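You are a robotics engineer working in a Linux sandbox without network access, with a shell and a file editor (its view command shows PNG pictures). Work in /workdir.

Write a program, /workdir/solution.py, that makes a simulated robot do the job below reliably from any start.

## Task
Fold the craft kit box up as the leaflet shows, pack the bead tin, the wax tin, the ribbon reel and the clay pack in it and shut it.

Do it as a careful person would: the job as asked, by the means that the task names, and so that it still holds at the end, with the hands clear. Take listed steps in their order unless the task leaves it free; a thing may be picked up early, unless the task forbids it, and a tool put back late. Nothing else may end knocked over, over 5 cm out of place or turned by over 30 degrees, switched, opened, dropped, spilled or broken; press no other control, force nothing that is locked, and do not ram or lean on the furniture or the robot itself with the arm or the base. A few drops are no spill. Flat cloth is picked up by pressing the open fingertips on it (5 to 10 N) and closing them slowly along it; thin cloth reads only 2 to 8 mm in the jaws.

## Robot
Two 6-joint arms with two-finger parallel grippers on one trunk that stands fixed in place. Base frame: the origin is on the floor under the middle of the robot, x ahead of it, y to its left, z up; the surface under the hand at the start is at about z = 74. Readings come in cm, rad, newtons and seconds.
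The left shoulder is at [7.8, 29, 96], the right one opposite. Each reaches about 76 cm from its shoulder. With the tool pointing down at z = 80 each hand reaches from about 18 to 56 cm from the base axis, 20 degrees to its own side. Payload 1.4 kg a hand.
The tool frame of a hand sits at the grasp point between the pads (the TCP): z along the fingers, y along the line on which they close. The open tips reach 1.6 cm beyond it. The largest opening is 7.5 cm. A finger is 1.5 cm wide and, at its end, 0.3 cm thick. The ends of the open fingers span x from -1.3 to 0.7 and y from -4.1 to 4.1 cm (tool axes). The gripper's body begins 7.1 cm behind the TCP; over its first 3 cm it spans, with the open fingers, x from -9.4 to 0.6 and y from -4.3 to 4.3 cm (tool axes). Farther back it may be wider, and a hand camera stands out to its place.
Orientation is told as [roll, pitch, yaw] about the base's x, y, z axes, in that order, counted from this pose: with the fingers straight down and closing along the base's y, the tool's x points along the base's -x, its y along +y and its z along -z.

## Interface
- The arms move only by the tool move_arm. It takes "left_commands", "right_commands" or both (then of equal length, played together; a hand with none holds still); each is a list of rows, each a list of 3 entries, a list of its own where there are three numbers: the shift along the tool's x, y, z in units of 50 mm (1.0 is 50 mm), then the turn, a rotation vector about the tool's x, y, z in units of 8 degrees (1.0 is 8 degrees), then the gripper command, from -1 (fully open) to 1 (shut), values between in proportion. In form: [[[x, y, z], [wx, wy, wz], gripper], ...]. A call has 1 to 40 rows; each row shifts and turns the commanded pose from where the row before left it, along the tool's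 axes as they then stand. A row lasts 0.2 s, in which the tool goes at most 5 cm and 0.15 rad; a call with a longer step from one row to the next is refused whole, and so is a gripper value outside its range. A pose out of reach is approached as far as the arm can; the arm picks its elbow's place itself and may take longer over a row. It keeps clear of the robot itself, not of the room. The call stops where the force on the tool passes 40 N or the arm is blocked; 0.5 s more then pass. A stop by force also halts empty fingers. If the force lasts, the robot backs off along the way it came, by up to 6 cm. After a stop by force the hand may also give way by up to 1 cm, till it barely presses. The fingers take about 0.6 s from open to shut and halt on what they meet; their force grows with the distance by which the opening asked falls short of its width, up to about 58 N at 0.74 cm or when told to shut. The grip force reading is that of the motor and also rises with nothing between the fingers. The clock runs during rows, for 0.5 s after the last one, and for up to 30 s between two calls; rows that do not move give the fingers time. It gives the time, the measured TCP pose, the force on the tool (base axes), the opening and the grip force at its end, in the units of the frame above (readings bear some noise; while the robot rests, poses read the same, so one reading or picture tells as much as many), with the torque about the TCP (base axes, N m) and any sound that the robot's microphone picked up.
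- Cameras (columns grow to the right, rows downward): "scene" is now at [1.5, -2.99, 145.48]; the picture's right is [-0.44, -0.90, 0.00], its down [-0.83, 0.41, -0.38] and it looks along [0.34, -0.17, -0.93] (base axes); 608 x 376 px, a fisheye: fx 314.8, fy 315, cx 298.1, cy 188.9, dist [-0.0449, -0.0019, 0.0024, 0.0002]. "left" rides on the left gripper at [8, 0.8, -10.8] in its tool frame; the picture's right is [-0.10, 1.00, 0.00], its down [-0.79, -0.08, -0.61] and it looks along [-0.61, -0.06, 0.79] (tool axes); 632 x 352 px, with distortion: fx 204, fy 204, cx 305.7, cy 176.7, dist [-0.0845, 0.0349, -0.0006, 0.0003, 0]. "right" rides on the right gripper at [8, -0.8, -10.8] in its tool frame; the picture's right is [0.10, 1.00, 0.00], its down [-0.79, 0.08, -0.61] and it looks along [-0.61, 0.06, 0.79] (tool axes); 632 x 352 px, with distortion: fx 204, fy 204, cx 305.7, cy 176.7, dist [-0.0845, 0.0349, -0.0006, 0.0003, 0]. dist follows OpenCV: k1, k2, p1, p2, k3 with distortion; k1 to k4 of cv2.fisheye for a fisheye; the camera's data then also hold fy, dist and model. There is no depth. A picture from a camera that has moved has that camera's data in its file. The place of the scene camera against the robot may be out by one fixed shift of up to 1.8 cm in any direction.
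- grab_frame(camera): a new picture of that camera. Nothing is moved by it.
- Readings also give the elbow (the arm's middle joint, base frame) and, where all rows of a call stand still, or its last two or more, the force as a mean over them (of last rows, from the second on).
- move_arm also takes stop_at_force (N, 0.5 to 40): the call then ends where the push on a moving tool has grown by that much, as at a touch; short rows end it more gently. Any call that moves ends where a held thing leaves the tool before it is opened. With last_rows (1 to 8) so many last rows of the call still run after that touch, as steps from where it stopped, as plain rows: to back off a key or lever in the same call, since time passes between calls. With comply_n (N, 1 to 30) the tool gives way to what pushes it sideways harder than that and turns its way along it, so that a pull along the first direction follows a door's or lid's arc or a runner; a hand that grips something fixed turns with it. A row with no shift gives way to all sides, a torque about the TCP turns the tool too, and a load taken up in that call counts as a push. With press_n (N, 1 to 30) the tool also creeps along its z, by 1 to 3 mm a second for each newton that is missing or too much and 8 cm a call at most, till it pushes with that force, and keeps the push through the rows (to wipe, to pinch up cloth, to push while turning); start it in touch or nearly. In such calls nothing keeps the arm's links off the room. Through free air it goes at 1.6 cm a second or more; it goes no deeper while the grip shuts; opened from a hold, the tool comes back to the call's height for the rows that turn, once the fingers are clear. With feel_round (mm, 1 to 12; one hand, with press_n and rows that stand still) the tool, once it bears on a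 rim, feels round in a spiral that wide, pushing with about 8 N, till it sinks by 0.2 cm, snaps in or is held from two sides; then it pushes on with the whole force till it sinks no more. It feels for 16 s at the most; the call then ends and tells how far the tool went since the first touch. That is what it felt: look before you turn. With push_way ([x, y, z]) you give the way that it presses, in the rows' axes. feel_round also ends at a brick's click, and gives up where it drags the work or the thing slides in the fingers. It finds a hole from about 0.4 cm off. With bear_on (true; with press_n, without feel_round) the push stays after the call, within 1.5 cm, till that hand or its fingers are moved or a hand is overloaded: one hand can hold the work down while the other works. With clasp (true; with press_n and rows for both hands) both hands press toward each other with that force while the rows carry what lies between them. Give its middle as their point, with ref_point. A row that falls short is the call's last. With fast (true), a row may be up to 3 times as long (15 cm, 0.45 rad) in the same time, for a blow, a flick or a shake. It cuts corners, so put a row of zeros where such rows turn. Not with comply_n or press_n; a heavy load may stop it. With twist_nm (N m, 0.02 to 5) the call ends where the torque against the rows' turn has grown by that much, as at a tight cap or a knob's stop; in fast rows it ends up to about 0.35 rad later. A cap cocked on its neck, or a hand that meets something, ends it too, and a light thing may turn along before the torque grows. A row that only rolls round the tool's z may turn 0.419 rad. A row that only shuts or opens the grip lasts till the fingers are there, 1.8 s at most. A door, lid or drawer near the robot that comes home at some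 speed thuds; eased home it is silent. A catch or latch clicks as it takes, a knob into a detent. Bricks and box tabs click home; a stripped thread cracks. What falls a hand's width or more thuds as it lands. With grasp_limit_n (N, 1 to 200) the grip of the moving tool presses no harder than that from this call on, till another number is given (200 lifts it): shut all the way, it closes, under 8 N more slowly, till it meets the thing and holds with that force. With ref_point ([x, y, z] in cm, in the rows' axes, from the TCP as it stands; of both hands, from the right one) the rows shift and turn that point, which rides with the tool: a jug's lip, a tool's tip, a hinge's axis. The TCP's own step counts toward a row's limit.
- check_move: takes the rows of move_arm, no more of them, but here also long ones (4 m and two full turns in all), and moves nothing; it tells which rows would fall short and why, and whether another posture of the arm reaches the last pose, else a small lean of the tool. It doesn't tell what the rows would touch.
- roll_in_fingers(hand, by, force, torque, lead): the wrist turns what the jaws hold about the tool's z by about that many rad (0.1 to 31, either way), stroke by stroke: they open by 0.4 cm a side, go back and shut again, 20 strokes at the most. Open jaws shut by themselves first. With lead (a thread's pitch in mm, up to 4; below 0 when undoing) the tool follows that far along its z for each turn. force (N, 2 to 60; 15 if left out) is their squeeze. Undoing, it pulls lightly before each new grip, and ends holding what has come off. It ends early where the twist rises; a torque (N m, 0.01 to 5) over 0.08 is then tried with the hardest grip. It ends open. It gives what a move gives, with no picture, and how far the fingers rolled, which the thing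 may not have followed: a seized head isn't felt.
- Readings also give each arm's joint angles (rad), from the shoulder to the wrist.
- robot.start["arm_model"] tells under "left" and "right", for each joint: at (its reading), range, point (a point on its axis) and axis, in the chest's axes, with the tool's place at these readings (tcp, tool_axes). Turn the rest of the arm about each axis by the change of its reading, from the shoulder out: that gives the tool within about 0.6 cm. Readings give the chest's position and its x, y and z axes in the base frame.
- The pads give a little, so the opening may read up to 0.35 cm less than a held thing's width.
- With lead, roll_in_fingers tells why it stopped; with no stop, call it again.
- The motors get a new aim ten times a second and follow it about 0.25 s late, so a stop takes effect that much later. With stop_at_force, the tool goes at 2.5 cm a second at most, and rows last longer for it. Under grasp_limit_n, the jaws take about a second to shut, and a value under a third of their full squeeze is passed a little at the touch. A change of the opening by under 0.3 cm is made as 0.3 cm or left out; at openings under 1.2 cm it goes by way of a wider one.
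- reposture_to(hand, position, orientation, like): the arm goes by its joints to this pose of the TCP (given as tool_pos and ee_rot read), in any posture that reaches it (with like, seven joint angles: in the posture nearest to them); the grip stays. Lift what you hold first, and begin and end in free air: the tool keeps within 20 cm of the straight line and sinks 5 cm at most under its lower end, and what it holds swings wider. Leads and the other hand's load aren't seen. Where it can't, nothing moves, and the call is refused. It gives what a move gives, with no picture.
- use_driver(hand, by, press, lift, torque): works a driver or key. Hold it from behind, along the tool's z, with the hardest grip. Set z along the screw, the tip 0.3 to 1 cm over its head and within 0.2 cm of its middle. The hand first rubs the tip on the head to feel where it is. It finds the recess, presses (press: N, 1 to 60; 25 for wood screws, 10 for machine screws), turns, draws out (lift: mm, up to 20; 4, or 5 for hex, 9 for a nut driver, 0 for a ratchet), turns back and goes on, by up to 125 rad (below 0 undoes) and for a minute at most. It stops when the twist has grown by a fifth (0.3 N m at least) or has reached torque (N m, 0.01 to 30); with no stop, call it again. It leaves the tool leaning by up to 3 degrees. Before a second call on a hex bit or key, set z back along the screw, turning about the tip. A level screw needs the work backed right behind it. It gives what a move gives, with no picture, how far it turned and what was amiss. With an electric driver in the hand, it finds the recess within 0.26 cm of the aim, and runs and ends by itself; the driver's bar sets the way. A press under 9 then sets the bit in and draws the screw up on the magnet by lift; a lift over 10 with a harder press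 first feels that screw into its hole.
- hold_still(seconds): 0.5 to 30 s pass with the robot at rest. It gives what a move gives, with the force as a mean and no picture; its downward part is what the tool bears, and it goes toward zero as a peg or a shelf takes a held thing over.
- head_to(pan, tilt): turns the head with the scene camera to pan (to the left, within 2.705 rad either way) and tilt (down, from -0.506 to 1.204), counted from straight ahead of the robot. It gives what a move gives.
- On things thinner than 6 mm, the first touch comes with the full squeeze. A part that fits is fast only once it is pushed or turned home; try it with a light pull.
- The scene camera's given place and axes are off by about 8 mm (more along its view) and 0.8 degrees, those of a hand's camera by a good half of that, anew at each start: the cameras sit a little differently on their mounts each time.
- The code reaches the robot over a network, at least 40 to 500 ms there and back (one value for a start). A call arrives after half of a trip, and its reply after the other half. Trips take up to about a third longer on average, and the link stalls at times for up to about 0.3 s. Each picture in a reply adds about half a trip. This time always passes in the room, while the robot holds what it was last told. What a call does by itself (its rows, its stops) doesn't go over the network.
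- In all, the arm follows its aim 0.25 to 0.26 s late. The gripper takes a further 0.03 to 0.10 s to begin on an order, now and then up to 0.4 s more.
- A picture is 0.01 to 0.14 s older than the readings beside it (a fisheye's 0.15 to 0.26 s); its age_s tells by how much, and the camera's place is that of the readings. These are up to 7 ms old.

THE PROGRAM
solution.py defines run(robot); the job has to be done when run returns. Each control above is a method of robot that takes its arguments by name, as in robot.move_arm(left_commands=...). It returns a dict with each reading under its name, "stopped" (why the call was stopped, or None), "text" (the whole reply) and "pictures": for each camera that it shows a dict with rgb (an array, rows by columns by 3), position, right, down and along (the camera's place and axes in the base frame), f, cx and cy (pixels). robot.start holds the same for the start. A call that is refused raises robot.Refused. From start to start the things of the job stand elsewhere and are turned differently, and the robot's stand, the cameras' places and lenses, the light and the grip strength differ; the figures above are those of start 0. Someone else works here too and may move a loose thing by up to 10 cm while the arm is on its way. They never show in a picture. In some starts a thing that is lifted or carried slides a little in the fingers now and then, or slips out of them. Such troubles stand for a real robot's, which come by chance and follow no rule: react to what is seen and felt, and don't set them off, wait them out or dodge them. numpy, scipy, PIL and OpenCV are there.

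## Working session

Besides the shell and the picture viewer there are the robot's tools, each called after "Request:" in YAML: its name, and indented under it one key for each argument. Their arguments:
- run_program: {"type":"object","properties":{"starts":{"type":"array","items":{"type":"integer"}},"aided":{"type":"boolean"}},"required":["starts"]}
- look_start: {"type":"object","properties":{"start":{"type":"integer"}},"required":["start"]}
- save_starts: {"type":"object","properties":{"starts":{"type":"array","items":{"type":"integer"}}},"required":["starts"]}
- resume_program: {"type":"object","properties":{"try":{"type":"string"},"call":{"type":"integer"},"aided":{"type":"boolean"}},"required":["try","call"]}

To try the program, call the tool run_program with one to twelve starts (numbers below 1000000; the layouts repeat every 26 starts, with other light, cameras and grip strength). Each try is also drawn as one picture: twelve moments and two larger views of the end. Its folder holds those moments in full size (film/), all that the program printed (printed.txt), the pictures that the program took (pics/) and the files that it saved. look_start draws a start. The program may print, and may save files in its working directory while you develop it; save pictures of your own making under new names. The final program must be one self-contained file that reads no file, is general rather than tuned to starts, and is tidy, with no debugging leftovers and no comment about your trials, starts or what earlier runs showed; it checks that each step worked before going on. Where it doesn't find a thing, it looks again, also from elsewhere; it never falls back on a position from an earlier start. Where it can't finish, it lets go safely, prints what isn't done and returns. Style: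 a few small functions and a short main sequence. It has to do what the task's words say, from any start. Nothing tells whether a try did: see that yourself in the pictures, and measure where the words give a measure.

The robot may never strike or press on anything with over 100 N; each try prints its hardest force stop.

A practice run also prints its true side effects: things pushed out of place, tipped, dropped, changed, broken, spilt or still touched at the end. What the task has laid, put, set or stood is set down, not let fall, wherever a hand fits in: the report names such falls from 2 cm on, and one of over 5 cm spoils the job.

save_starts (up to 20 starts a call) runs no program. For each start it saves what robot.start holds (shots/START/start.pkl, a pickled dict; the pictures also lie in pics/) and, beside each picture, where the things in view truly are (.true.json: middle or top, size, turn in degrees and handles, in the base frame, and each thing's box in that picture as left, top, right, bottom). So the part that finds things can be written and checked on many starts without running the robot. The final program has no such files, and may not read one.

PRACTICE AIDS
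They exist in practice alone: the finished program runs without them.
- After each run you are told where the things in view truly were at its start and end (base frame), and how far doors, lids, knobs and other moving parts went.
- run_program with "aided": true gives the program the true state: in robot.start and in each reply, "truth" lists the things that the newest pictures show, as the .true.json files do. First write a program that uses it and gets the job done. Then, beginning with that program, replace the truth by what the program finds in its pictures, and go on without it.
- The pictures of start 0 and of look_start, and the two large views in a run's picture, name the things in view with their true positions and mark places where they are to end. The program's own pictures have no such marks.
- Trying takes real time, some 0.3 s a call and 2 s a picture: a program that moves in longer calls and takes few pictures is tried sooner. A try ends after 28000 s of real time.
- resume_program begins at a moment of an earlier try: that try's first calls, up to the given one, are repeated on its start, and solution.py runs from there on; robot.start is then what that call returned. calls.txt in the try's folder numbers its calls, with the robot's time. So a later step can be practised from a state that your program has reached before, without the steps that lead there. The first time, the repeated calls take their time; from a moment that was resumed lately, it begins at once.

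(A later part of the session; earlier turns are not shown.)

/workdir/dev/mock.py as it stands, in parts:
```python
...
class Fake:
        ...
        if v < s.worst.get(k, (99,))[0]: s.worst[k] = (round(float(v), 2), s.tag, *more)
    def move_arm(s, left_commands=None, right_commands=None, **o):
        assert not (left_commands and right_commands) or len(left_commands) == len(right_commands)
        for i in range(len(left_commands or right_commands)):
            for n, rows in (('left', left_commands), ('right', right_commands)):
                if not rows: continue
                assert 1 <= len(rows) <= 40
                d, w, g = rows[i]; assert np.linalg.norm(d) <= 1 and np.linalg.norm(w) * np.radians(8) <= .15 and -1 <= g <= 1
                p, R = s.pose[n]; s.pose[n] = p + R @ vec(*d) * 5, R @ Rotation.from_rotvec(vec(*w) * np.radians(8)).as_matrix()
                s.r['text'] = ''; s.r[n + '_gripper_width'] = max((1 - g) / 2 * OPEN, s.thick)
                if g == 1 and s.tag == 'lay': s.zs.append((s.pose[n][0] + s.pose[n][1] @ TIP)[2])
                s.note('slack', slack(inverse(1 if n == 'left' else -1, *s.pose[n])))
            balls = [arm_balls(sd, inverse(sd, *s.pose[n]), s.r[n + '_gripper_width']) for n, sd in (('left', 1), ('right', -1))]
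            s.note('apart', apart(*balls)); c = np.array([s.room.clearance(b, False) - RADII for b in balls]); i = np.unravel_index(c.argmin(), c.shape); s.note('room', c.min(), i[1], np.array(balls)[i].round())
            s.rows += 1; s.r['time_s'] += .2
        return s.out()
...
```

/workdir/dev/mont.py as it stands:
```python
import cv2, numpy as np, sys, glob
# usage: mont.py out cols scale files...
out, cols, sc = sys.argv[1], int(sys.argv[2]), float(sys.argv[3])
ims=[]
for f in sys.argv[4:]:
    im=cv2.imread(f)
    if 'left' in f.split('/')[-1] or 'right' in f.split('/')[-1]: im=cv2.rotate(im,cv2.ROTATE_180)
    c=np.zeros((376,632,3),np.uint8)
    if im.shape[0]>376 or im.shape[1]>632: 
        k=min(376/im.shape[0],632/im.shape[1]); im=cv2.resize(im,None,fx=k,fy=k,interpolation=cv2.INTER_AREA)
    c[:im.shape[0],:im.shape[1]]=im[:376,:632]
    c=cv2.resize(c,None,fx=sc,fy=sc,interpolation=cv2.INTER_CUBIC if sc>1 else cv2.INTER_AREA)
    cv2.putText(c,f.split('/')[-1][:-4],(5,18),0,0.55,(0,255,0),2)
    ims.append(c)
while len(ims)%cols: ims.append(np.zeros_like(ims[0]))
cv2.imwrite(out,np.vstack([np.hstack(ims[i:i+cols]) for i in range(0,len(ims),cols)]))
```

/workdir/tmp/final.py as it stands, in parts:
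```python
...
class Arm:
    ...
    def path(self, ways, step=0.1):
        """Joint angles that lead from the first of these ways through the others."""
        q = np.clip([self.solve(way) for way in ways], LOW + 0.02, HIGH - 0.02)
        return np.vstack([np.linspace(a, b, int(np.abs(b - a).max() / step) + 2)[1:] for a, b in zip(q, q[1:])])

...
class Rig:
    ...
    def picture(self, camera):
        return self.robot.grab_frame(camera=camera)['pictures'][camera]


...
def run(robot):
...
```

```bash
cd /workdir; for s in 172 174 175 178 180 181 168 179 156 158 163 165; do echo "== $s: $(cat runs/078_start$s/printed.txt)"; done; ls runs/078_start158/pics/*.png | xargs -n1 basename | sort -n | tail -60 | tr '\n' ' '; echo; tail -90 runs/078_start158/calls.txt | tr '\n' ';' | sed 's/move_arm/m/g; s/grab_frame/G/g; s/ s / /g'
```

```text
== 172: 
== 174: 
== 175: 
== 178: 
== 180: 
== 181: 
== 168: 
== 179: 
== 156: 
== 158: 
== 163: 
== 165: The job is not done: the front wall is not locked; the steps after that were left out.
611_scene.png 613_left.png 617_left.png 618_scene.png 620_left.png 628_left.png 629_scene.png 631_left.png 637_left.png 638_scene.png 640_left.png 644_left.png 645_scene.png 648_right.png 656_right.png 657_scene.png 659_scene.png 660_scene.png 661_scene.png 663_left.png 667_left.png 668_scene.png 671_right.png 678_right.png 679_scene.png 686_right.png 692_right.png 694_scene.png 696_right.png 703_right.png 709_right.png 711_scene.png 713_right.png 721_right.png 727_right.png 729_scene.png 731_right.png 738_right.png 744_right.png 746_scene.png 748_left.png 752_left.png 753_scene.png 755_left.png 759_left.png 760_scene.png 762_left.png 765_right.png 769_left.png 770_right.png 771_scene.png 774_left.png 775_right.png 776_scene.png 781_left.png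 782_right.png 783_scene.png 786_left.png 787_right.png 788_scene.png 
667 1532.1 m;668 1535.9 m;669 1536.2 G;670 1537.9 m;671 1539.0 m;672 1541.0 m;673 1542.4 m;674 1544.5 m;675 1544.8 G;676 1549.7 m;677 1550.0 G;678 1556.5 m;679 1556.9 G;680 1558.8 m;681 1560.0 m;682 1562.0 m;683 1565.8 m;684 1567.3 m;685 1576.3 m;686 1580.4 m;687 1580.8 G;688 1582.5 m;689 1583.5 m;690 1585.7 m;691 1587.2 m;692 1589.2 m;693 1589.7 G;694 1595.2 m;695 1595.6 G;696 1601.4 m;697 1601.8 G;698 1603.6 m;699 1604.9 m;700 1606.9 m;701 1611.0 m;702 1612.7 m;703 1620.2 m;704 1620.6 G;705 1622.4 m;706 1623.5 m;707 1625.5 m;708 1626.9 m;709 1629.0 m;710 1629.3 G;711 1633.7 m;712 1634.0 G;713 1645.1 m;714 1645.4 G;715 1648.9 m;716 1654.9 m;717 1657.5 m;718 1657.9 G;719 1658.4 G;720 1664.0 m;721 1664.5 G;722 1668.3 m;723 1670.9 m;724 1673.5 m;725 1673.9 G;726 1674.4 G;727 1680.2 m;728 1680.5 G;729 1683.7 m;730 1686.1 m;731 1686.5 G;732 1695.7 m;733 1699.3 m;734 1700.4 m;735 1700.8 G;736 1701.3 G;737 1701.9 G;738 1705.8 m;739 1709.5 m;740 1709.8 G;741 1710.4 G;742 1711.0 G;743 1715.5 m;744 1716.8 m;745 1719.0 m;746 1720.9 m;747 1721.2 G;748 1721.7 G;749 1722.2 G;750 1726.3 m;751 1729.8 m;752 1730.2 G;753 1730.7 G;754 1731.2 G;755 1736.2 m;756 1738.8 m;
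```

```bash
cd /workdir; cat dev/p4_planning.py | sed -n 215,440p
```

```text
    top, at = box.on(SIDES[s], u, s * 13.45), leaning.on(SIDES[s], u, s * 10.95)
    return [box.way(top + 3.5 * R[:, 2], R, 4), box.way(top - R[:, 2], R, 4), box.way(at, R, 3),
            *(box.folded(tilt).way(at, R, 0) for tilt in (box.tilt, *tilts)), box.way(at, R, 0, (0, 0, -push))]


def wall_grips(box, sides, spots=(-2, 2), rolls=(5,), push=0, courses=((0, ()),), shapes=(), pitches=range(-45, 46, 15)):
    """courses are (cost, tilts); the hand keeps clear of the rest of the box, also of these shapes that it is folded into meanwhile."""
    options = [(cost + abs(pitch) / 10 + abs(roll - 5) / 5, wall_grip(box, s, u, pitch, flip, roll, push, tilts), (s, 87 - roll, tilts))
               for s, u, flip, pitch, roll, (cost, tilts) in product(sides, spots, (0, 180), pitches, rolls, courses)]
    ears = [panel for panel in PANELS if 'ear' in panel and box.angles[panel] > 30]
    panels = [panel for panel in PANELS if 'side' not in panel and 'ear' not in panel]
    gaps = lambda shape, balls: np.minimum(shape.distance(balls, panels), shape.distance(balls, ears) - 0.5 * (shape is box))
    return Moves(options, lambda balls: np.hstack([gaps(box, balls[:, :4])] + [gaps(shape, balls[:, -1:]) - 0.8 for shape in shapes]))


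def handles(box):
    """Ways to get hold of the box in order to slide it: pinching a side that stands, or else pressing on the flat blank."""
    if upright(box):
        return wall_grips(box, upright(box))
    return Moves([(pitch / 10, [box.way(vec(u, 0, z), pose(pitch, heading=heading), 6, (0, 0, -push)) for z, push in ((8, 0), (1.2, 0), (0.3, 9))], None)
                  for u, heading, pitch in product((-2.5, 2.5, 18), range(-180, 180, 20), (0, 15, 30))])


class Job:
    """The robot with what it knows of the box and the room."""

    def __init__(self, robot):
        self.rig = Rig(robot)
        self.sight, self.overfolds = Sight(self.rig), Counter()
        self.room = self.first_view = self.posture = None

    @property
    def box(self):
        return self.sight.box

    def survey(self):
        """Finds the blank, the tray and the leaflet."""
        self.rig.call('head_to', pan=0.8, tilt=1.0)
        views = [self.sight.view('left'), self.sight.view('scene')]
        for pan, out in ((0.15, 28), (0.3, 22), (0.0, 31)):
            for arm in self.rig.arms:
                arm.anchor()
                arm.go(lifted(arm.way, 20), arm.home._replace(at=vec(29, out * arm.side, TABLE + 24)), step=3)
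            self.rig.call('head_to', pan=pan, tilt=1.1)
            scene = self.sight.view('scene')
            views.append(self.sight.view('left'))
            if self.sight.update([scene, views[-1]]) and (tray := find_tray(scene)) is not None:
                views = [view.correct(self.sight.errors[CAMERAS[view.camera]]) for view in views + [scene]]
                if (leaflet := find_leaflet(views, self.box)) is not None:
                    self.room, self.first_view = Room(tray, leaflet, find_table(scene, self.box)), scene
                    return
        raise Failed('the blank, the tray or the leaflet was not found')

    def look(self, *arms, scene=True):
        """Brings the belief up to date; without scene, the hands' cameras will do if they find the box as expected."""
        hands = [self.sight.view(arm.name) for arm in arms or self.busy()]
        if (scene or not self.sight.update(hands)) and not self.sight.update(hands + [self.sight.view('scene')]):
            raise Halted('the box is not seen')

    def busy(self):
        return [arm for arm in self.rig.arms if np.linalg.norm(arm.way.at - arm.home.at) > 2]

    def withdraw(self):
        """Lets go and takes the hands up and away; if they are in each other's way, to the side first."""
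        for aside in (0, 3, 5, 8):
            for arm in self.busy():
                arm.anchor()
            for arm in sorted(self.busy(), key=Arm.width, reverse=True):
                with suppress(Halted):
                    arm.grip(OPEN if arm.width() > 0.7 else 4)
                    arm.go(lifted(arm.way._replace(at=arm.way.at + vec(0, aside * arm.side, 0)), 12), step=2)
            for arm in self.busy():
                with suppress(Halted):
                    self.park(arm)

    def blame(self):
        """Makes the next plans keep away from the posture last used."""
        if self.posture:
            arm, q = self.posture
            arm.failures.append(q)
            self.posture = None

    def complete(self, what, done, work, tries):
        """Works and looks till the box is as it should be."""
        for _ in range(tries):
            try:
                if self.sight.guesses != ({},):
                    self.look()
                if done():
                    return
                before = self.box
                work()
                self.look()
                if all(abs(self.box.angles[panel] - before.angles[panel]) < 6 for panel in PANELS):
                    self.blame()
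            except Halted:
                self.blame()
                self.withdraw()
                self.sight.expect(guesses=(*self.sight.guesses, *self.box.rests()), place=1.5)
        if self.sight.guesses != ({},) or not done():
            raise Failed(what)

    def travel(self, arm, goal, laden=False):
        """Takes a hand to a way by its joints, as low over the box and the room as is safe.

        A load is kept near the table up to the box, and lifted only over its wall."""
        start, fixed = arm.here(goal), self.rig.other(arm).balls()[:, None]
        back = goal._replace(at=vec(30, 20 * arm.side, TABLE), R=pose(10, heading=-20 * arm.side) @ DOWN)
        routes = [[lifted(way, z) for way in (start, *[back] * detour, goal)] for z in (0, 9, 13, 18, 24) for detour in range(1 + (z > 9))]
        for spot, z in product(GATES * laden, (7.2, 9.5)):
            gate = goal._replace(at=self.box.world(spot))
            if slack(arm.solve(gate)) > 0.1:
                low = [way._replace(at=vec(*way.at[:2], gate.at[2])) for way in arm.ways(arm.path([start, gate], 0.25), goal)]
                routes.append([*low, lifted(gate, z), lifted(goal, z)])

        def risk(q):
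            balls = arm_balls(arm.side, q, max(goal.width, arm.way.width)) + arm.shift
            near = np.maximum(RADII - np.minimum(self.room.clearance(balls), self.box.distance(balls) - 1.2 - laden), 0).max(1)
            if laden:
                load = np.array([way.at for way in arm.ways(q, goal)])[:, None] + LOAD
                near += 3 * np.maximum(1.3 - np.minimum(self.room.clearance(load) + 1, self.box.distance(load)), 0).max(1)
                near += 0.1 * (load[:, 0, 2] > TABLE + 5)
            return near.sum() + max(2.5 - apart(balls, fixed), 0) * 10 + 0.03 * len(q)

        arm.go(*arm.ways(min((arm.path([start, *route, goal]) for route in routes), key=risk), goal), step=4.5)

    def park(self, *arms):
        for arm in sorted(arms, key=lambda arm: -np.linalg.norm((arm.way.at - arm.home.at)[:2])):
            if arm in self.busy():
                self.travel(arm, arm.home._replace(width=arm.way.width))

    def make_way(self, plan):
        """Takes the other hand to where it waits, unless it is there or higher."""
        other, way = self.rig.other(plan.arm), plan.waiting()[1]
        if np.linalg.norm(other.way.at - lifted(way, other.way.at[2] - TABLE).at) > 2:
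            self.travel(other, way._replace(width=other.way.width))

    def approach(self, plan, alone=True, laden=False):
        """Brings a hand to its plan's first way and looks at the box from there; gives the ways for where the box is."""
        if alone:
            self.make_way(plan)
        self.posture = plan.arm, plan.arm.solve(plan.at(self.box)[1])
        for _ in range(3):
            before = self.box
            self.travel(plan.arm, plan.at(before)[0], laden)
            self.sight.expect(place=0.15)
            self.look(plan.arm, scene=False)
            if np.abs(self.box.rim() - before.rim()).max() < 2.5:
                break
        return plan.at(self.box)

    def take(self, plan):
        """Gets hold of the box; a side that is pinched comes to stand as the jaws do."""
        *ways, last = self.approach(plan)
        plan.arm.go(*ways[:4], step=1.5, still=2 * (last.width == 0), grasp_limit_n=200)
        if last.width == 0:
            s, angle, _ = plan.notes
            if self.box.angles['front'] < 80:
                self.sight.expect(self.box.folded(**{SIDES[s]: angle}), **{SIDES[s]: 5})
            if plan.arm.width() > 1.5:
                raise Halted('the pinch has missed')
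        if last.force.any():
            plan.arm.go(last)

    def let_go(self, arm):
        free = arm.way._replace(force=np.zeros(3))
        opened = free._replace(width=np.clip(arm.width() + 2, 3, OPEN))
        arm.go(free, opened, opened, opened, opened._replace(at=free.at - 6 * free.R[:, 2]), step=1.5)

    def slide(self, plan, goal):
        self.take(plan)
        start, held = self.box, plan.arm.way
        drag = 0.5 * np.linalg.norm(held.force) * unit(goal.origin - start.origin)
        self.sight.expect(goal, place=1.5)
        plan.arm.go(*(carried(held, start, blend(start, goal, t))._replace(force=held.force + drag) for t in np.linspace(0, 1, 9)), step=1.3)
        self.let_go(plan.arm)
        self.look()

    def first_slide(self, grips, goal):
        """What it costs to take the box to a place with one grip or else two, and the first grip with the place that it leads to."""
        stops = [blend(self.box, goal, t) for t in (0, 0.25, 0.5, 0.75, 1)]
        grip = grips.best(self.rig.arms, stops[::2], self.room)
        if grip.cost < 60:
            return grip.cost / 2, grip, goal
        first, second = (grips.best(self.rig.arms, part, self.room) for part in (stops[:3], stops[2:]))
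        return min((grip.cost / 2, grip, goal), (20 + (first.cost + second.cost) / 2, first, stops[2]), key=lambda option: option[0])

    def better_place(self, least, parts, helper, shapes, toll):
        """A grip and a place to slide the box to, such that the slide and the step together cost less than this."""
        box, grips, move = self.box, handles(self.box.moved()), None
        grid, costs = places(self.room, box, shapes)
        costs += toll(grid)
        hopes = costs + np.min([sum(part.estimate(arm, grid) for part in parts) + (helper.estimate(self.rig.other(arm), grid) if helper else 0)
                                for arm in self.rig.arms], 0) if len(grid) else costs
        for _ in range(50):
            if not len(grid) or hopes.min() > least - 2:
                break
            i = hopes.argmin()
            goal = box.moved(*grid[i])
            cost = costs[i] + share_out(self.rig, self.room, goal, parts, helper)[0]
            if cost < least:
                effort, *first = self.first_slide(grips, goal)
                cost += effort
                if cost < least:
                    least, move = cost, first
            hopes += 0.5 * np.clip(cost - hopes[i], 0, 40) * np.exp(-np.sum(((grid - grid[i]) / (5, 5, 15)) ** 2, 1))
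            hopes[i] = np.inf
        return move

    def arrange(self, *parts, helper=None, shapes=(), toll=lambda places: 0, content=8):
        """Slides the box to where these parts of a step are done best, if that is worth while; gives their plans."""
        floor = sum(part.costs.min() for part in parts + (helper,) * bool(helper))
        for attempt in range(4):
            box = self.box
            cost, plans = share_out(self.rig, self.room, box, parts, helper)
            place = vec(box.x, box.y, box.yaw)
            cost += toll(place) + 20 * max([self.room.strain(rims(shape, place)) for shape in shapes], default=0)
            least = cost - 8 * attempt
            if attempt == 3 or least < floor + content or not (move := self.better_place(least, parts, helper, shapes, toll)):
                break
            self.slide(*move)
        if cost > 180:
            raise Failed('no place was found where the hands can reach the box')
        return plans
```

```bash
cd /workdir; P=runs/078_start158/pics; python3 dev/mont.py tmp/m.png 4 0.78 $P/760_scene.png $P/762_left.png $P/765_right.png $P/771_scene.png $P/769_left.png $P/770_right.png $P/776_scene.png $P/774_left.png $P/775_right.png $P/783_scene.png $P/781_left.png $P/782_right.png $P/788_scene.png $P/786_left.png $P/787_right.png runs/078_start158/film/11_*.png; ls runs/078_start165/pics/*.png | xargs -n1 basename | sort -n | sed 's/.png//; s/_scene/s/; s/_left/l/; s/_right/r/' | tr '\n' ' '
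```

```text
000l 000r 000s 002l 003s 010s 011l 013l 025l 026s 028l 040l 041s 043l 054l 055s 057l 065l 066s 068l 076l 077s 079l 084l 085s 087l 097l 098s 100l 110l 111s 113l 123l 124s 126l 133l 134s 136l 143l 144s 146l 151l 152s 155r 160l 163l 164s 166l 167r 168s 171r 175l 179l 180s 182l 185l 186s 188l 189r 190s 193r 197r 198s 200r 205l 208l 209s 211l 214l 215s 217l 218r 219s 222r 226l 230l 231s 233l 234r 235s 238r 242l 246l 247s 249l 250r 251s 254r 258l 261l 262s 264l 265r 266s 269r 273l 274r 275s 278l 282r 286r 287s 289r 292r 293s 295l 296r 297s 300r 304r 305s 307r 311l 314l 315s 317l 320l 321s 323l 324r 325s 328l 332l 333s 335l 339r 342r 343s 345r 348r 349s 351l 352r 353s 356l 360l 361s 364r 369l 373r 386s 388r 393l 397r 403r 404l 405s 414s 416l 420l 421s 424r 429l 433r 438r 439l 440s 449s 451r 456l 460r 465r 466l 467s 476s 478r 483l 487r 492r 493l 494s 503s 505l 509l 510s 513r 518l 522r 523s 535s 537r 541r 542s 544r 549l 553r 558r 559l 560s 569s 571l 575l 576s 579r 584l 588r 593r 594l 595s 604s 606r 611l 615r 620r 621l 622s 631s 633l 637l 638s 640l 645r 649l 654l 655r 656s 665s 667l 672r 676l 681l 682r 683s 692s 694l 698l 699s 702r 707l 711r 716r 717l 718s 727s 729r 734l 738r 743r 744l 745s 754s 756r 761l 765r 770r 771l 772s 781s 783r 788l 792r 797r 798l 799s 808s 810l 814l 815s 817l 822r 826l 831l 832r 833s 
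```

View /workdir/tmp/m.png

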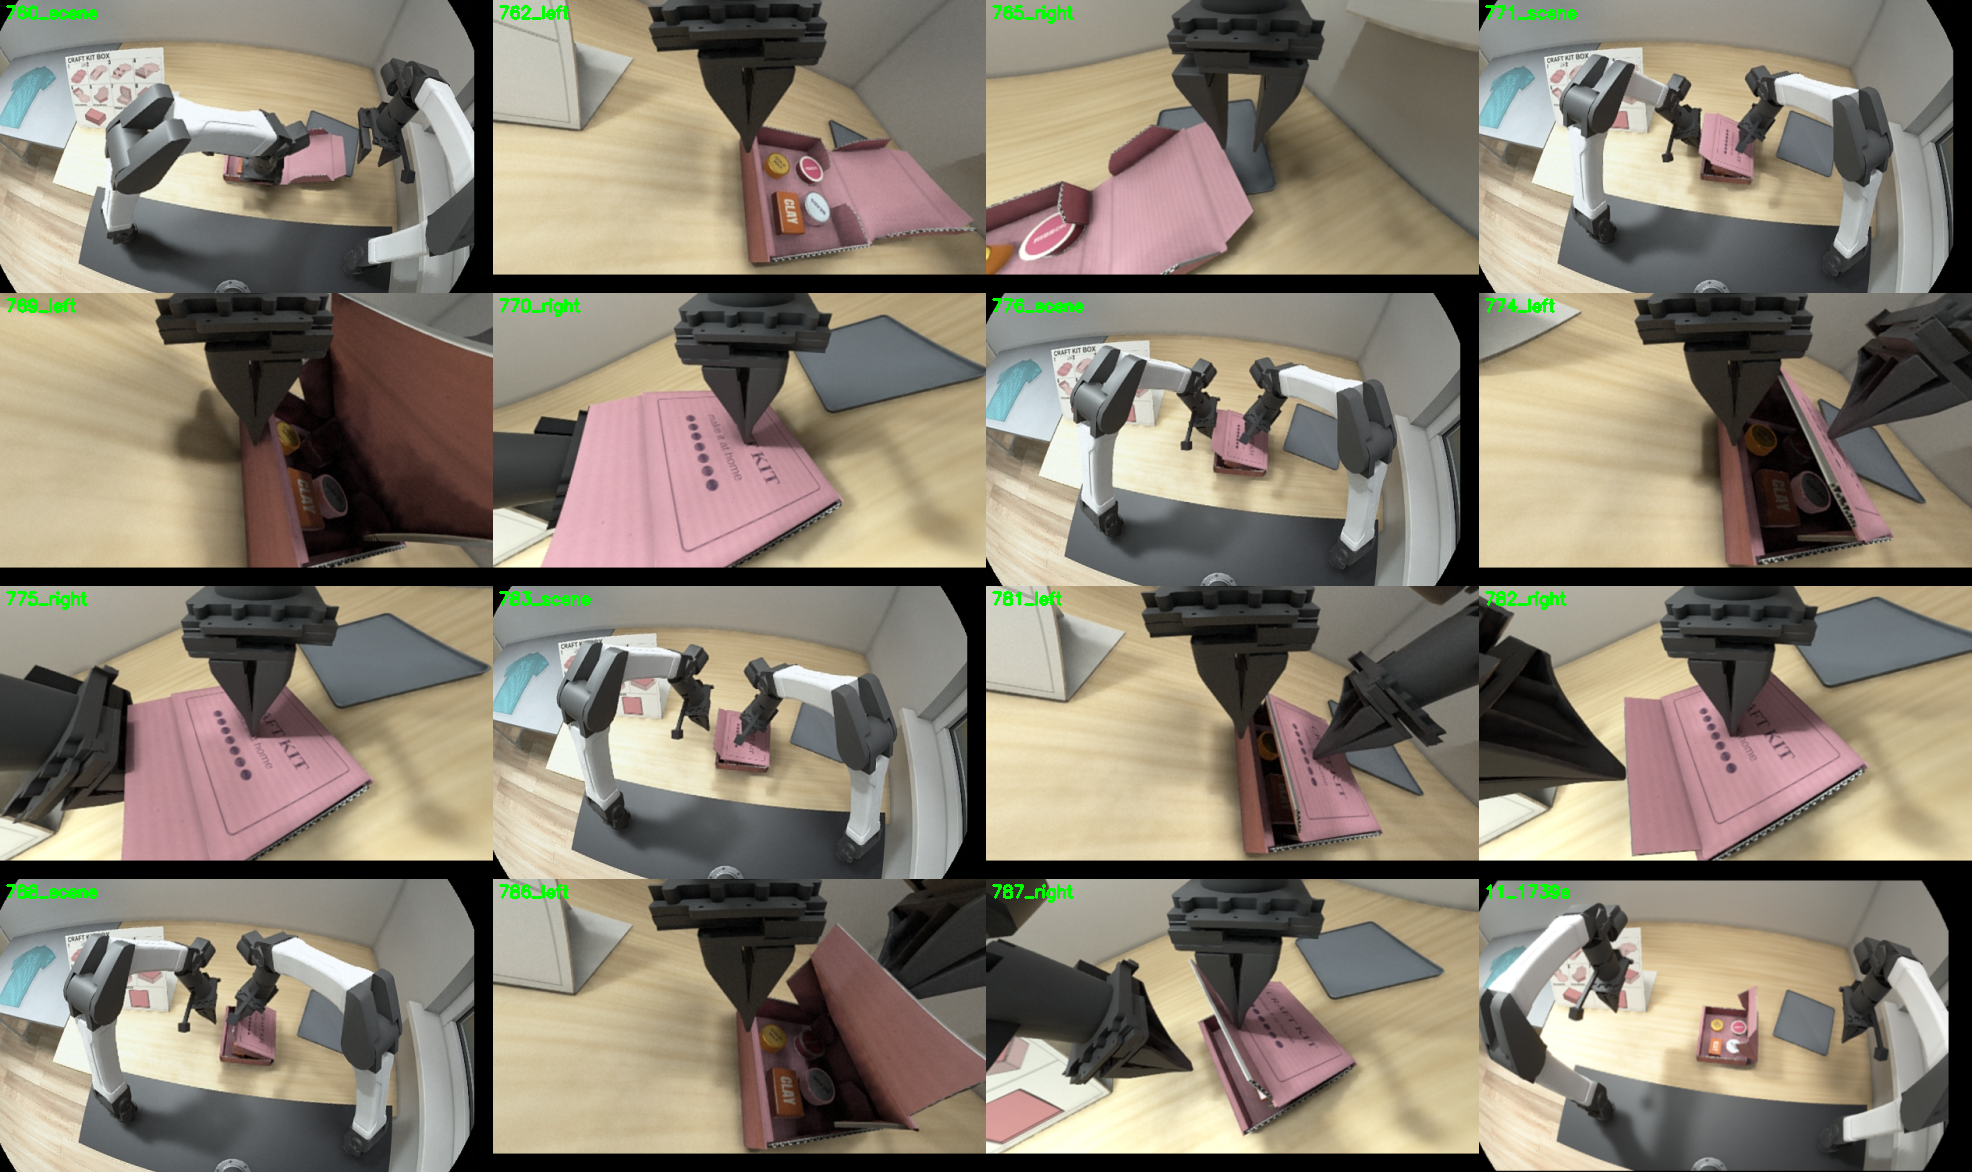

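```bash
cd /workdir; sed -n 1,175p dev/p3_vision.py
```

```text
# ---------------------------------------------------------------- seeing

FINGER_ENDS = np.array([[0.68, -3.93, 1.6], [0.68, 3.93, 1.6]])
UNKNOWNS = ['x', 'y', 'yaw', 'tilt', *PANELS]
CAMERAS = {name: slice(len(UNKNOWNS) + 9 * i, len(UNKNOWNS) + 9 * i + 9) for i, name in enumerate(('scene', 'left', 'right'))}
FIRST_DOUBT = np.array([1.05, 1.05, 4] + [0.1] * (len(UNKNOWNS) - 3) + [0.8, 0.8, 0.8, 0.01, 0.01, 0.01, 1, 1, 1]
                       + [0.8, 1.1, 1.1, 1.8, 1.6, 3, 0.3, 0.3, 0.3] * 2)


class View:
    """A picture, the axes about which its camera may be turned amiss, and the balls of the arms that hide things in it."""

    def __init__(self, camera, picture, pivots, axes, balls):
        self.camera, self.picture, self.pivots, self.turns, self.balls = camera, picture, pivots, axes, balls
        self.rgb = picture['rgb'].astype(np.float32)
        logs = np.log(cv2.GaussianBlur(self.rgb, (0, 0), 0.7) + 25)
        pink = logs[..., 0] + logs[..., 2] - 2 * logs[..., 1]
        black, white = (cv2.morphologyEx(mask.astype(np.uint8), cv2.MORPH_OPEN, np.ones((4, 4)))
                        for mask in ((self.rgb.max(-1) < 75) & (pink < 0.15), self.rgb.min(-1) > 243))
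        self.maps = np.dstack([np.clip(pink, -0.2, 0.4), logs.mean(-1), 1 - cv2.dilate(black, np.ones((5, 5))), 1 - white]).astype(np.float32)
        self.correct(np.zeros(9))

    def correct(self, error):
        """Sets the camera's pose from its errors: six turns in degrees and a shift."""
        self.eye, self.axes = self.picture['position'], np.array([self.picture[k] for k in ('right', 'down', 'along')]).T
        for pivot, R in zip(self.pivots[::-1], Rotation.from_rotvec(self.turns * np.radians(error[:6, None])).as_matrix()[::-1]):
            self.eye, self.axes = pivot + R @ (self.eye - pivot), R @ self.axes
        self.eye = self.eye + error[6:]
        return self

    def pixels(self, points):
        x, y, z = np.moveaxis((points - self.eye) @ self.axes, -1, 0)
        r, k = np.hypot(x, y) + 1e-9, self.picture['dist']
        if self.picture['model'] == 'radial':
            a = np.minimum(r / np.maximum(z, 1e-3), 3)
            bent = a * (1 + a * a * (k[0] + a * a * k[1]))
        else:
            a = np.arctan2(r, z)
            bent = a * np.polyval([*k[::-1], 1], a * a)
        return np.stack([self.picture['f'] * bent * x / r + self.picture['cx'], self.picture['fy'] * bent * y / r + self.picture['cy']], -1)

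    def sample(self, points, maps):
        return cv2.remap(maps, self.pixels(points).astype(np.float32), None, cv2.INTER_LINEAR)

    def clear(self, points):
        """Which points neither an arm nor the arms' mount hides."""
        rays, far = unit(points - self.eye), np.linalg.norm(points - self.eye, axis=-1)
        ahead = np.clip(rays @ (self.balls - self.eye).T, 0, far[:, None])
        gaps = np.linalg.norm(self.eye + ahead[..., None] * rays[:, None] - self.balls, axis=-1)
        radii = np.tile(RADII, 2) + 0.4
        behind = self.eye[0] + rays[:, 0] * (MOUNT[1] - self.eye[2]) / np.minimum(rays[:, 2], -1e-3) < MOUNT[0]
        return (gaps > radii)[:, np.linalg.norm(self.balls - self.eye, axis=-1) > 7.5].all(1) & ~(behind & (self.eye[2] > MOUNT[1]))

    def unhidden(self, *things, margin=1.2):
        """1 in the pixels that show neither an arm nor one of these sets of points."""
        mask = np.ones(self.rgb.shape[:2], np.float32)
        sizes = self.picture['f'] * (np.tile(RADII, 2) + margin) / np.linalg.norm(self.balls - self.eye, axis=-1)
        for (x, y), size in zip(self.pixels(self.balls).astype(int).tolist(), sizes):
            if size < 65:
                cv2.circle(mask, (x, y), int(size), 0, -1)
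        for points in things:
            cv2.fillConvexPoly(mask, cv2.convexHull(self.pixels(points).astype(np.int32)), 0)
        return mask

    def pinkness(self, white=0.0):
        """Above 0 on the card, below 0 on bright things of other colours, 0 where the picture tells nothing."""
        pink, lit, tinted = (self.maps[..., i] for i in (0, 2, 3))
        return np.tanh((pink - float(np.median(pink[lit * tinted > 0])) - 0.1) / 0.1) * lit * tinted + white * (1 - tinted)


def finger_ends(view, p, R):
    """The pixels of the ends of the open fingers, where both stand out against a bright ground."""
    found = []
    for x, y in np.round(view.pixels(p + FINGER_ENDS @ R.T)).astype(int):
        patch = cv2.resize(view.rgb[y - 22:y + 30, x - 24:x + 24, 0], None, fx=4, fy=4, interpolation=cv2.INTER_CUBIC)
        dark, bright = np.percentile(patch[-30:], 10), np.percentile(patch[:100], 30)
        _, labels, stats, _ = cv2.connectedComponentsWithStats((patch < 0.55 * dark + 0.45 * bright).astype(np.uint8))
        if bright < dark + 40 or len(stats) < 2:
            return None
        rows, columns = np.nonzero(labels == 1 + stats[1:, 4].argmax())
        top = rows < rows.min() + 8
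        if rows.min() < 16 or np.ptp(columns[top]) > 32:
            return None
        found.append(vec(x - 24, y - 22) + (vec(columns[top].mean(), rows.min()) - 1.5) / 4)
    return np.array(found)


def locate(layers, inside, outside, ranges, steps, allowed=lambda poses: True):
    """The x, y and yaw within the ranges at which a pattern stands out most, and by how much.

    layers are (view, map) pairs; the maps are to be high at the points inside and low at those outside."""
    points = np.vstack([inside, outside])
    weights = np.concatenate([np.full(len(inside), 1 / len(inside)), np.full(len(outside), -1 / len(outside))])

    def score(poses):
        placed = points @ turn(2, -poses[:, 2]) + np.pad(poses[:, None, :2], ((0, 0), (0, 0), (0, 1)))
        return sum(view.sample(placed, image) for view, image in layers) @ weights * allowed(poses)

    poses = np.array(list(product(*(np.arange(low, high + 1e-6, step) for (low, high), step in zip(ranges, steps)))))
    nearby = np.array(list(product((-1, 0, 1), repeat=3))) * np.multiply(steps, np.ptp(ranges, axis=1) > 0)
    for shrink in (2, 4, 8, 16, 32):
        scores = np.concatenate([score(part) for part in np.array_split(poses, len(poses) // 2000 + 1)])
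        best = poses[np.argsort(-scores)[:12]]
        poses = np.unique((best[:, None] + nearby / shrink).reshape(-1, 3), axis=0)
    return best[0], scores.max()


def first_hits(frames, eye, rays):
    """The panel that each ray meets first (or -1), and how far off."""
    depth = np.full((len(PANELS), len(rays)), np.inf)
    for n, (R, t, (_, _, _, outline)) in enumerate(zip(*frames, PANELS.values())):
        start, way = (eye - t) @ R, rays @ R
        far = (np.sign(start[2]) * CARD / 2 - start[2]) / (way[:, 2] + 1e-9)
        corners = np.array(outline)
        edges, to = np.roll(corners, -1, 0) - corners, (start[:2] + far[:, None] * way[:, :2])[:, None] - corners
        sides = edges[:, 0] * to[..., 1] - edges[:, 1] * to[..., 0]
        depth[n] = np.where(((sides > 0).all(1) | (sides < 0).all(1)) & (far > 0), far, np.inf)
    return np.where(np.isfinite(depth.min(0)), depth.argmin(0), -1), depth.min(0)


def seen_edges(frames, view):
    """The edge points in view: place, a pixel's step out of the panel, panel, and whether the background lies beyond."""
    points, along, panel = EDGES
    R, t = frames[0][panel], frames[1][panel]
    normal = R[..., 2] * np.sign(np.sum((view.eye - t) * R[..., 2], -1))[:, None]
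    outward = apply(R, points - MIDDLES[panel])
    points = apply(R, points) + t + normal * CARD / 2
    ray, far = unit(points - view.eye), np.linalg.norm(points - view.eye, axis=-1)
    out = unit(np.cross(ray, apply(R, along)))
    out *= np.sign(np.sum(out * outward, -1))[:, None]
    inner, _ = first_hits(frames, view.eye, unit(points - 0.06 * out - view.eye))
    outer, beyond = first_hits(frames, view.eye, unit(points + 0.45 * out - view.eye))
    flush = (np.abs(np.sum(frames[0][outer][..., 2] * normal, -1)) > 0.93) & (beyond < far + 1.2)
    keep = (inner == panel) & ((outer < 0) | ~flush & (beyond > far - 0.6)) & view.clear(points)
    return points[keep], out[keep] * far[keep, None] / view.picture['f'], panel[keep], outer[keep] < 0


def edge_offsets(view, points, out, rim, scale):
    """How many pixels farther out the picture shows each edge, how sure and how sharp that is, and whether it can tell."""
    reach = int(2 * scale.max()) + 1
    offsets = np.arange(-reach - 1, reach + 2.0)
    profile = np.moveaxis(view.sample(points[:, None] + out[:, None] * np.arange(-reach - 1, reach + 4.0)[:, None], view.maps), -1, 0)
    (pink, light, lit), tinted = profile[:3, :, :-2], profile[3, :, 4:]
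    usual = np.interp(light[:, 1:-1], (5.25, 5.55), (0.2, 0.08))
    fade, shade = np.tanh(np.maximum(pink[:, :-2] - pink[:, 2:], 0) / usual), np.abs(light[:, :-2] - light[:, 2:])
    strength = np.where(rim[:, None], fade, 0.5 * np.tanh(fade + 3 * shade))
    known, offsets = lit[:, :-2] * lit[:, 2:] * tinted, offsets[1:-1]
    weights = strength ** 2 * known * np.exp(-0.5 * (offsets / scale[:, None]) ** 2)
    total = weights.sum(1) + 1e-6
    miss = weights @ offsets / total
    return miss, total / (total + 0.1), np.sum(weights * (offsets - miss[:, None]) ** 2, 1) / total, known[:, reach]


Fit = namedtuple('Fit', 'support share box errors doubt')
Belief = namedtuple('Belief', 'support seen box errors doubt')


def fit(start, errors, doubt, view):
    """Moves the box, its creases and the camera onto the picture's edges, each as far as the doubt about it allows."""
    box, change, prior, own = start, np.zeros(len(doubt)), np.linalg.inv(doubt), CAMERAS[view.camera]
    least = np.full(len(doubt), -np.inf)
    least[3:len(UNKNOWNS)] = [-(30 if 'ear' in name else 2) - angle for name, angle in {'tilt': start.tilt, **start.angles}.items()]
    for narrowing in (1.6, 1.6, 1.1, 0.8, 0.55, 0.4, 0.28, 0.2, 0.12, 0.06, 0):
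        R, t = frames = box.frames()
        points, out, panel, rim = seen_edges(frames, view.correct((errors + change)[own]))
        if len(points) < 10:
            return Fit(0, 0, start, errors, doubt)
        pull = out / np.sum(out ** 2, -1)[:, None]
        spin = lambda axis, about: np.radians(np.sum(np.cross(axis, points[:, None] - about) * pull[:, None], -1))
        J = np.zeros((len(points), len(doubt)))
        J[:, :len(UNKNOWNS)] = np.hstack([pull[:, :2], spin(Z, vec(box.x, box.y, 0)),
                                          spin(box.R[:, 1], box.world(vec(7.65, 0, 0))) * ~MOVED_BY[panel, list(PANELS).index('back'), None],
                                          spin(apply(R, HINGES[:, 1]), apply(R, HINGES[:, 0]) + t) * MOVED_BY[panel]])
```

```bash
cd /workdir; python3 - <<'E'
import glob,os,cv2,numpy as np
def strip(run,ids,x0=150):
    ts=[]
    for i in ids:
        t=cv2.imread(f'runs/{run}/pics/{i:03d}_scene.png')[70:310,x0:x0+280].copy(); cv2.putText(t,run[9:]+' '+str(i),(4,16),0,0.5,(0,255,0),2); ts.append(t)
    return np.hstack(ts)
ids=sorted(int(os.path.basename(f).split('_')[0]) for f in glob.glob('runs/078_start158/pics/*_scene.png'))
print(ids[-24:])
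a=ids[-24:]
rows=[strip('078_start158',a[0:7]),strip('078_start158',a[7:13]+[746]),strip('078_start165',[353,361,386,405,414,440,449]),strip('078_start165',[467,476,494,503,535,560,569])]
cv2.imwrite('tmp/c2.png',np.vstack(rows))
E
cat dev/p5_4back.py; sed -n 175,280p dev/p3_vision.py | sed -n '/^class Sight/,$p'
```

```text
[584, 593, 600, 611, 618, 629, 638, 645, 657, 659, 660, 661, 668, 679, 694, 711, 729, 746, 753, 760, 771, 776, 783, 788]


# ---------------------------------------------------------------- the back

def tip(job, courses, outcomes):
    """Pinches a side and tips the box about the crease of its back wall, while the lid stays on the table."""
    grips = wall_grips(job.box.moved(), SIDES, (-3, 0, 3), (0,), courses=courses, pitches=np.arange(-45, 61, 7.5))
    plan, = job.arrange(grips, shapes=[job.box.folded(0)])
    job.take(plan)
    box, grip = job.box, plan.arm.way._replace(at=plan.arm.point())
    job.sight.expect(guesses=outcomes, place=1.2, tilt=6, back=6)
    plan.arm.go(*(carried(grip, box, box.folded(tilt)) for tilt in plan.notes[2]))
    job.let_go(plan.arm)


def free_back(job):
    """A back ear that has been pushed out again blocks the back wall."""
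    for ear in ('left back ear', 'right back ear'):
        job.park(*job.rig.arms)
        job.overfolds[ear] = 1
        job.sight.expect(guesses=[{}, {ear: 20}, {ear: 45}], **{ear: 7})
        fold_ear(job, ear)


def crease_back(job):
    """The back is folded to a right angle, or nearly so where the hand has no room for that."""
    def work():
        job.overfolds['back'] += 1
        if job.overfolds['back'] % 2 == 0:
            free_back(job)
        tip(job, courses, outcomes)

    courses = [(cost, (10, 20, 30, 45, top - 18, top - 8, top, top - 24, top - 48)) for cost, top in ((0, 88), (16, 80), (32, 72), (70, 64))]
    outcomes = [dict(tilt=0, back=0), dict(tilt=0, back=28), dict(tilt=32, back=0)]
    job.complete('the back wall is not creased', lambda: job.box.tilt + job.box.angles['back'] > 15, work, 7)


def set_down(job):
    job.complete('the box is not on its base', lambda: job.box.tilt < 8, lambda: tip(job, [(0, (20, 10, 0))], job.box.rests()[::-1]), 4)
class Sight:
    """What is believed of the box and of the errors of the arms and the cameras, with the doubt about it all."""

    def __init__(self, rig):
        self.rig, self.box, self.guesses, self.fingers = rig, Box(0, 0, 0), ({},), {'left': [], 'right': []}
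        self.errors, self.doubt = np.zeros(len(FIRST_DOUBT)), np.diag(FIRST_DOUBT ** 2)

    def view(self, camera):
        picture = self.rig.picture(camera)
        balls = np.vstack([arm.balls()[0] for arm in self.rig.arms])
        if camera == 'scene':
            view = View(camera, picture, np.tile(picture['position'], (6, 1)), np.tile(np.eye(3), (2, 1)), balls)
        else:
            arm = getattr(self.rig, camera)
            view = View(camera, picture, *forward(arm.side, inverse(arm.side, *arm.reading()))[2:], balls)
            self.remount(view, arm)
        return view.correct(self.errors[CAMERAS[camera]])

    def remount(self, view, arm):
        """Shifts a hand camera on its mount so that it sees the fingers' ends where they are."""
        (p, R), seen = arm.reading(), self.fingers[arm.name]
        ends = finger_ends(view, p, R) if arm.width() > OPEN - 0.06 else None
        if ends is not None:
            seen.append(ends)
        if seen:
            shift = least_squares(lambda m: (view.pixels(p + (FINGER_ENDS - m) @ R.T) - np.median(seen, 0)).ravel(), np.zeros(3)).x
            view.picture = {**view.picture, 'position': view.picture['position'] + R @ shift}

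    def expect(self, box=None, guesses=({},), place=0.0, **doubts):
        """Sets what the next look starts from: guesses at the angles, and more doubt about the place (cm) and the named angles."""
        doubts = {'x': place, 'y': place, 'yaw': 4 * place, **doubts}
        self.box, self.guesses = box or self.box, guesses
        self.doubt = self.doubt + np.diag(np.square([doubts.get(name, 0) for name in UNKNOWNS] + [0] * 27))

    def weigh(self, box, errors, doubt, views):
        return max((follow(box.folded(**guess), errors, doubt, views) for guess in self.guesses), key=lambda belief: belief.support)

    def afresh(self, scene, views):
        """What the views tell without what is believed of the box's place and of these cameras."""
        kept = np.arange(len(self.errors)) >= 3
        for view in views:
            kept[CAMERAS[view.camera]] = view is scene
        return self.weigh(find_box(scene, self.box), self.errors * kept, self.doubt * np.outer(kept, kept) + np.diag(FIRST_DOUBT ** 2 * ~kept), views)

    def update(self, views):
        """Takes the guess that the views support most, and begins afresh if one of them disagrees; tells whether the box was seen."""
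        belief = self.weigh(self.box, self.errors, self.doubt, views)
        for scene in [view for view in views if view.camera == 'scene' and belief.seen < len(views)]:
            other = self.afresh(scene.correct(self.errors[CAMERAS['scene']]), views)
            if other.seen > belief.seen and other.support > belief.support + 8:
                belief = other
        if belief.seen:
            (box, self.errors, self.doubt), self.guesses = belief[2:], ({},)
            self.box = box.folded(tilt=0) if box.tilt < box.angles['back'] + 8 else box.folded(back=0)
        for arm in self.rig.arms:
            error = self.errors[CAMERAS[arm.name]]
            arm.offsets, arm.shift = np.radians(error[:6]), error[6:]
        for view in views:
            view.correct(self.errors[CAMERAS[view.camera]])
        return belief.seen > 0


class Overhead:
    """A view from far above."""

    def __init__(self, picture):
        self.eye, self.picture, self.clear = vec(0, 0, 900), picture, lambda points: True
```

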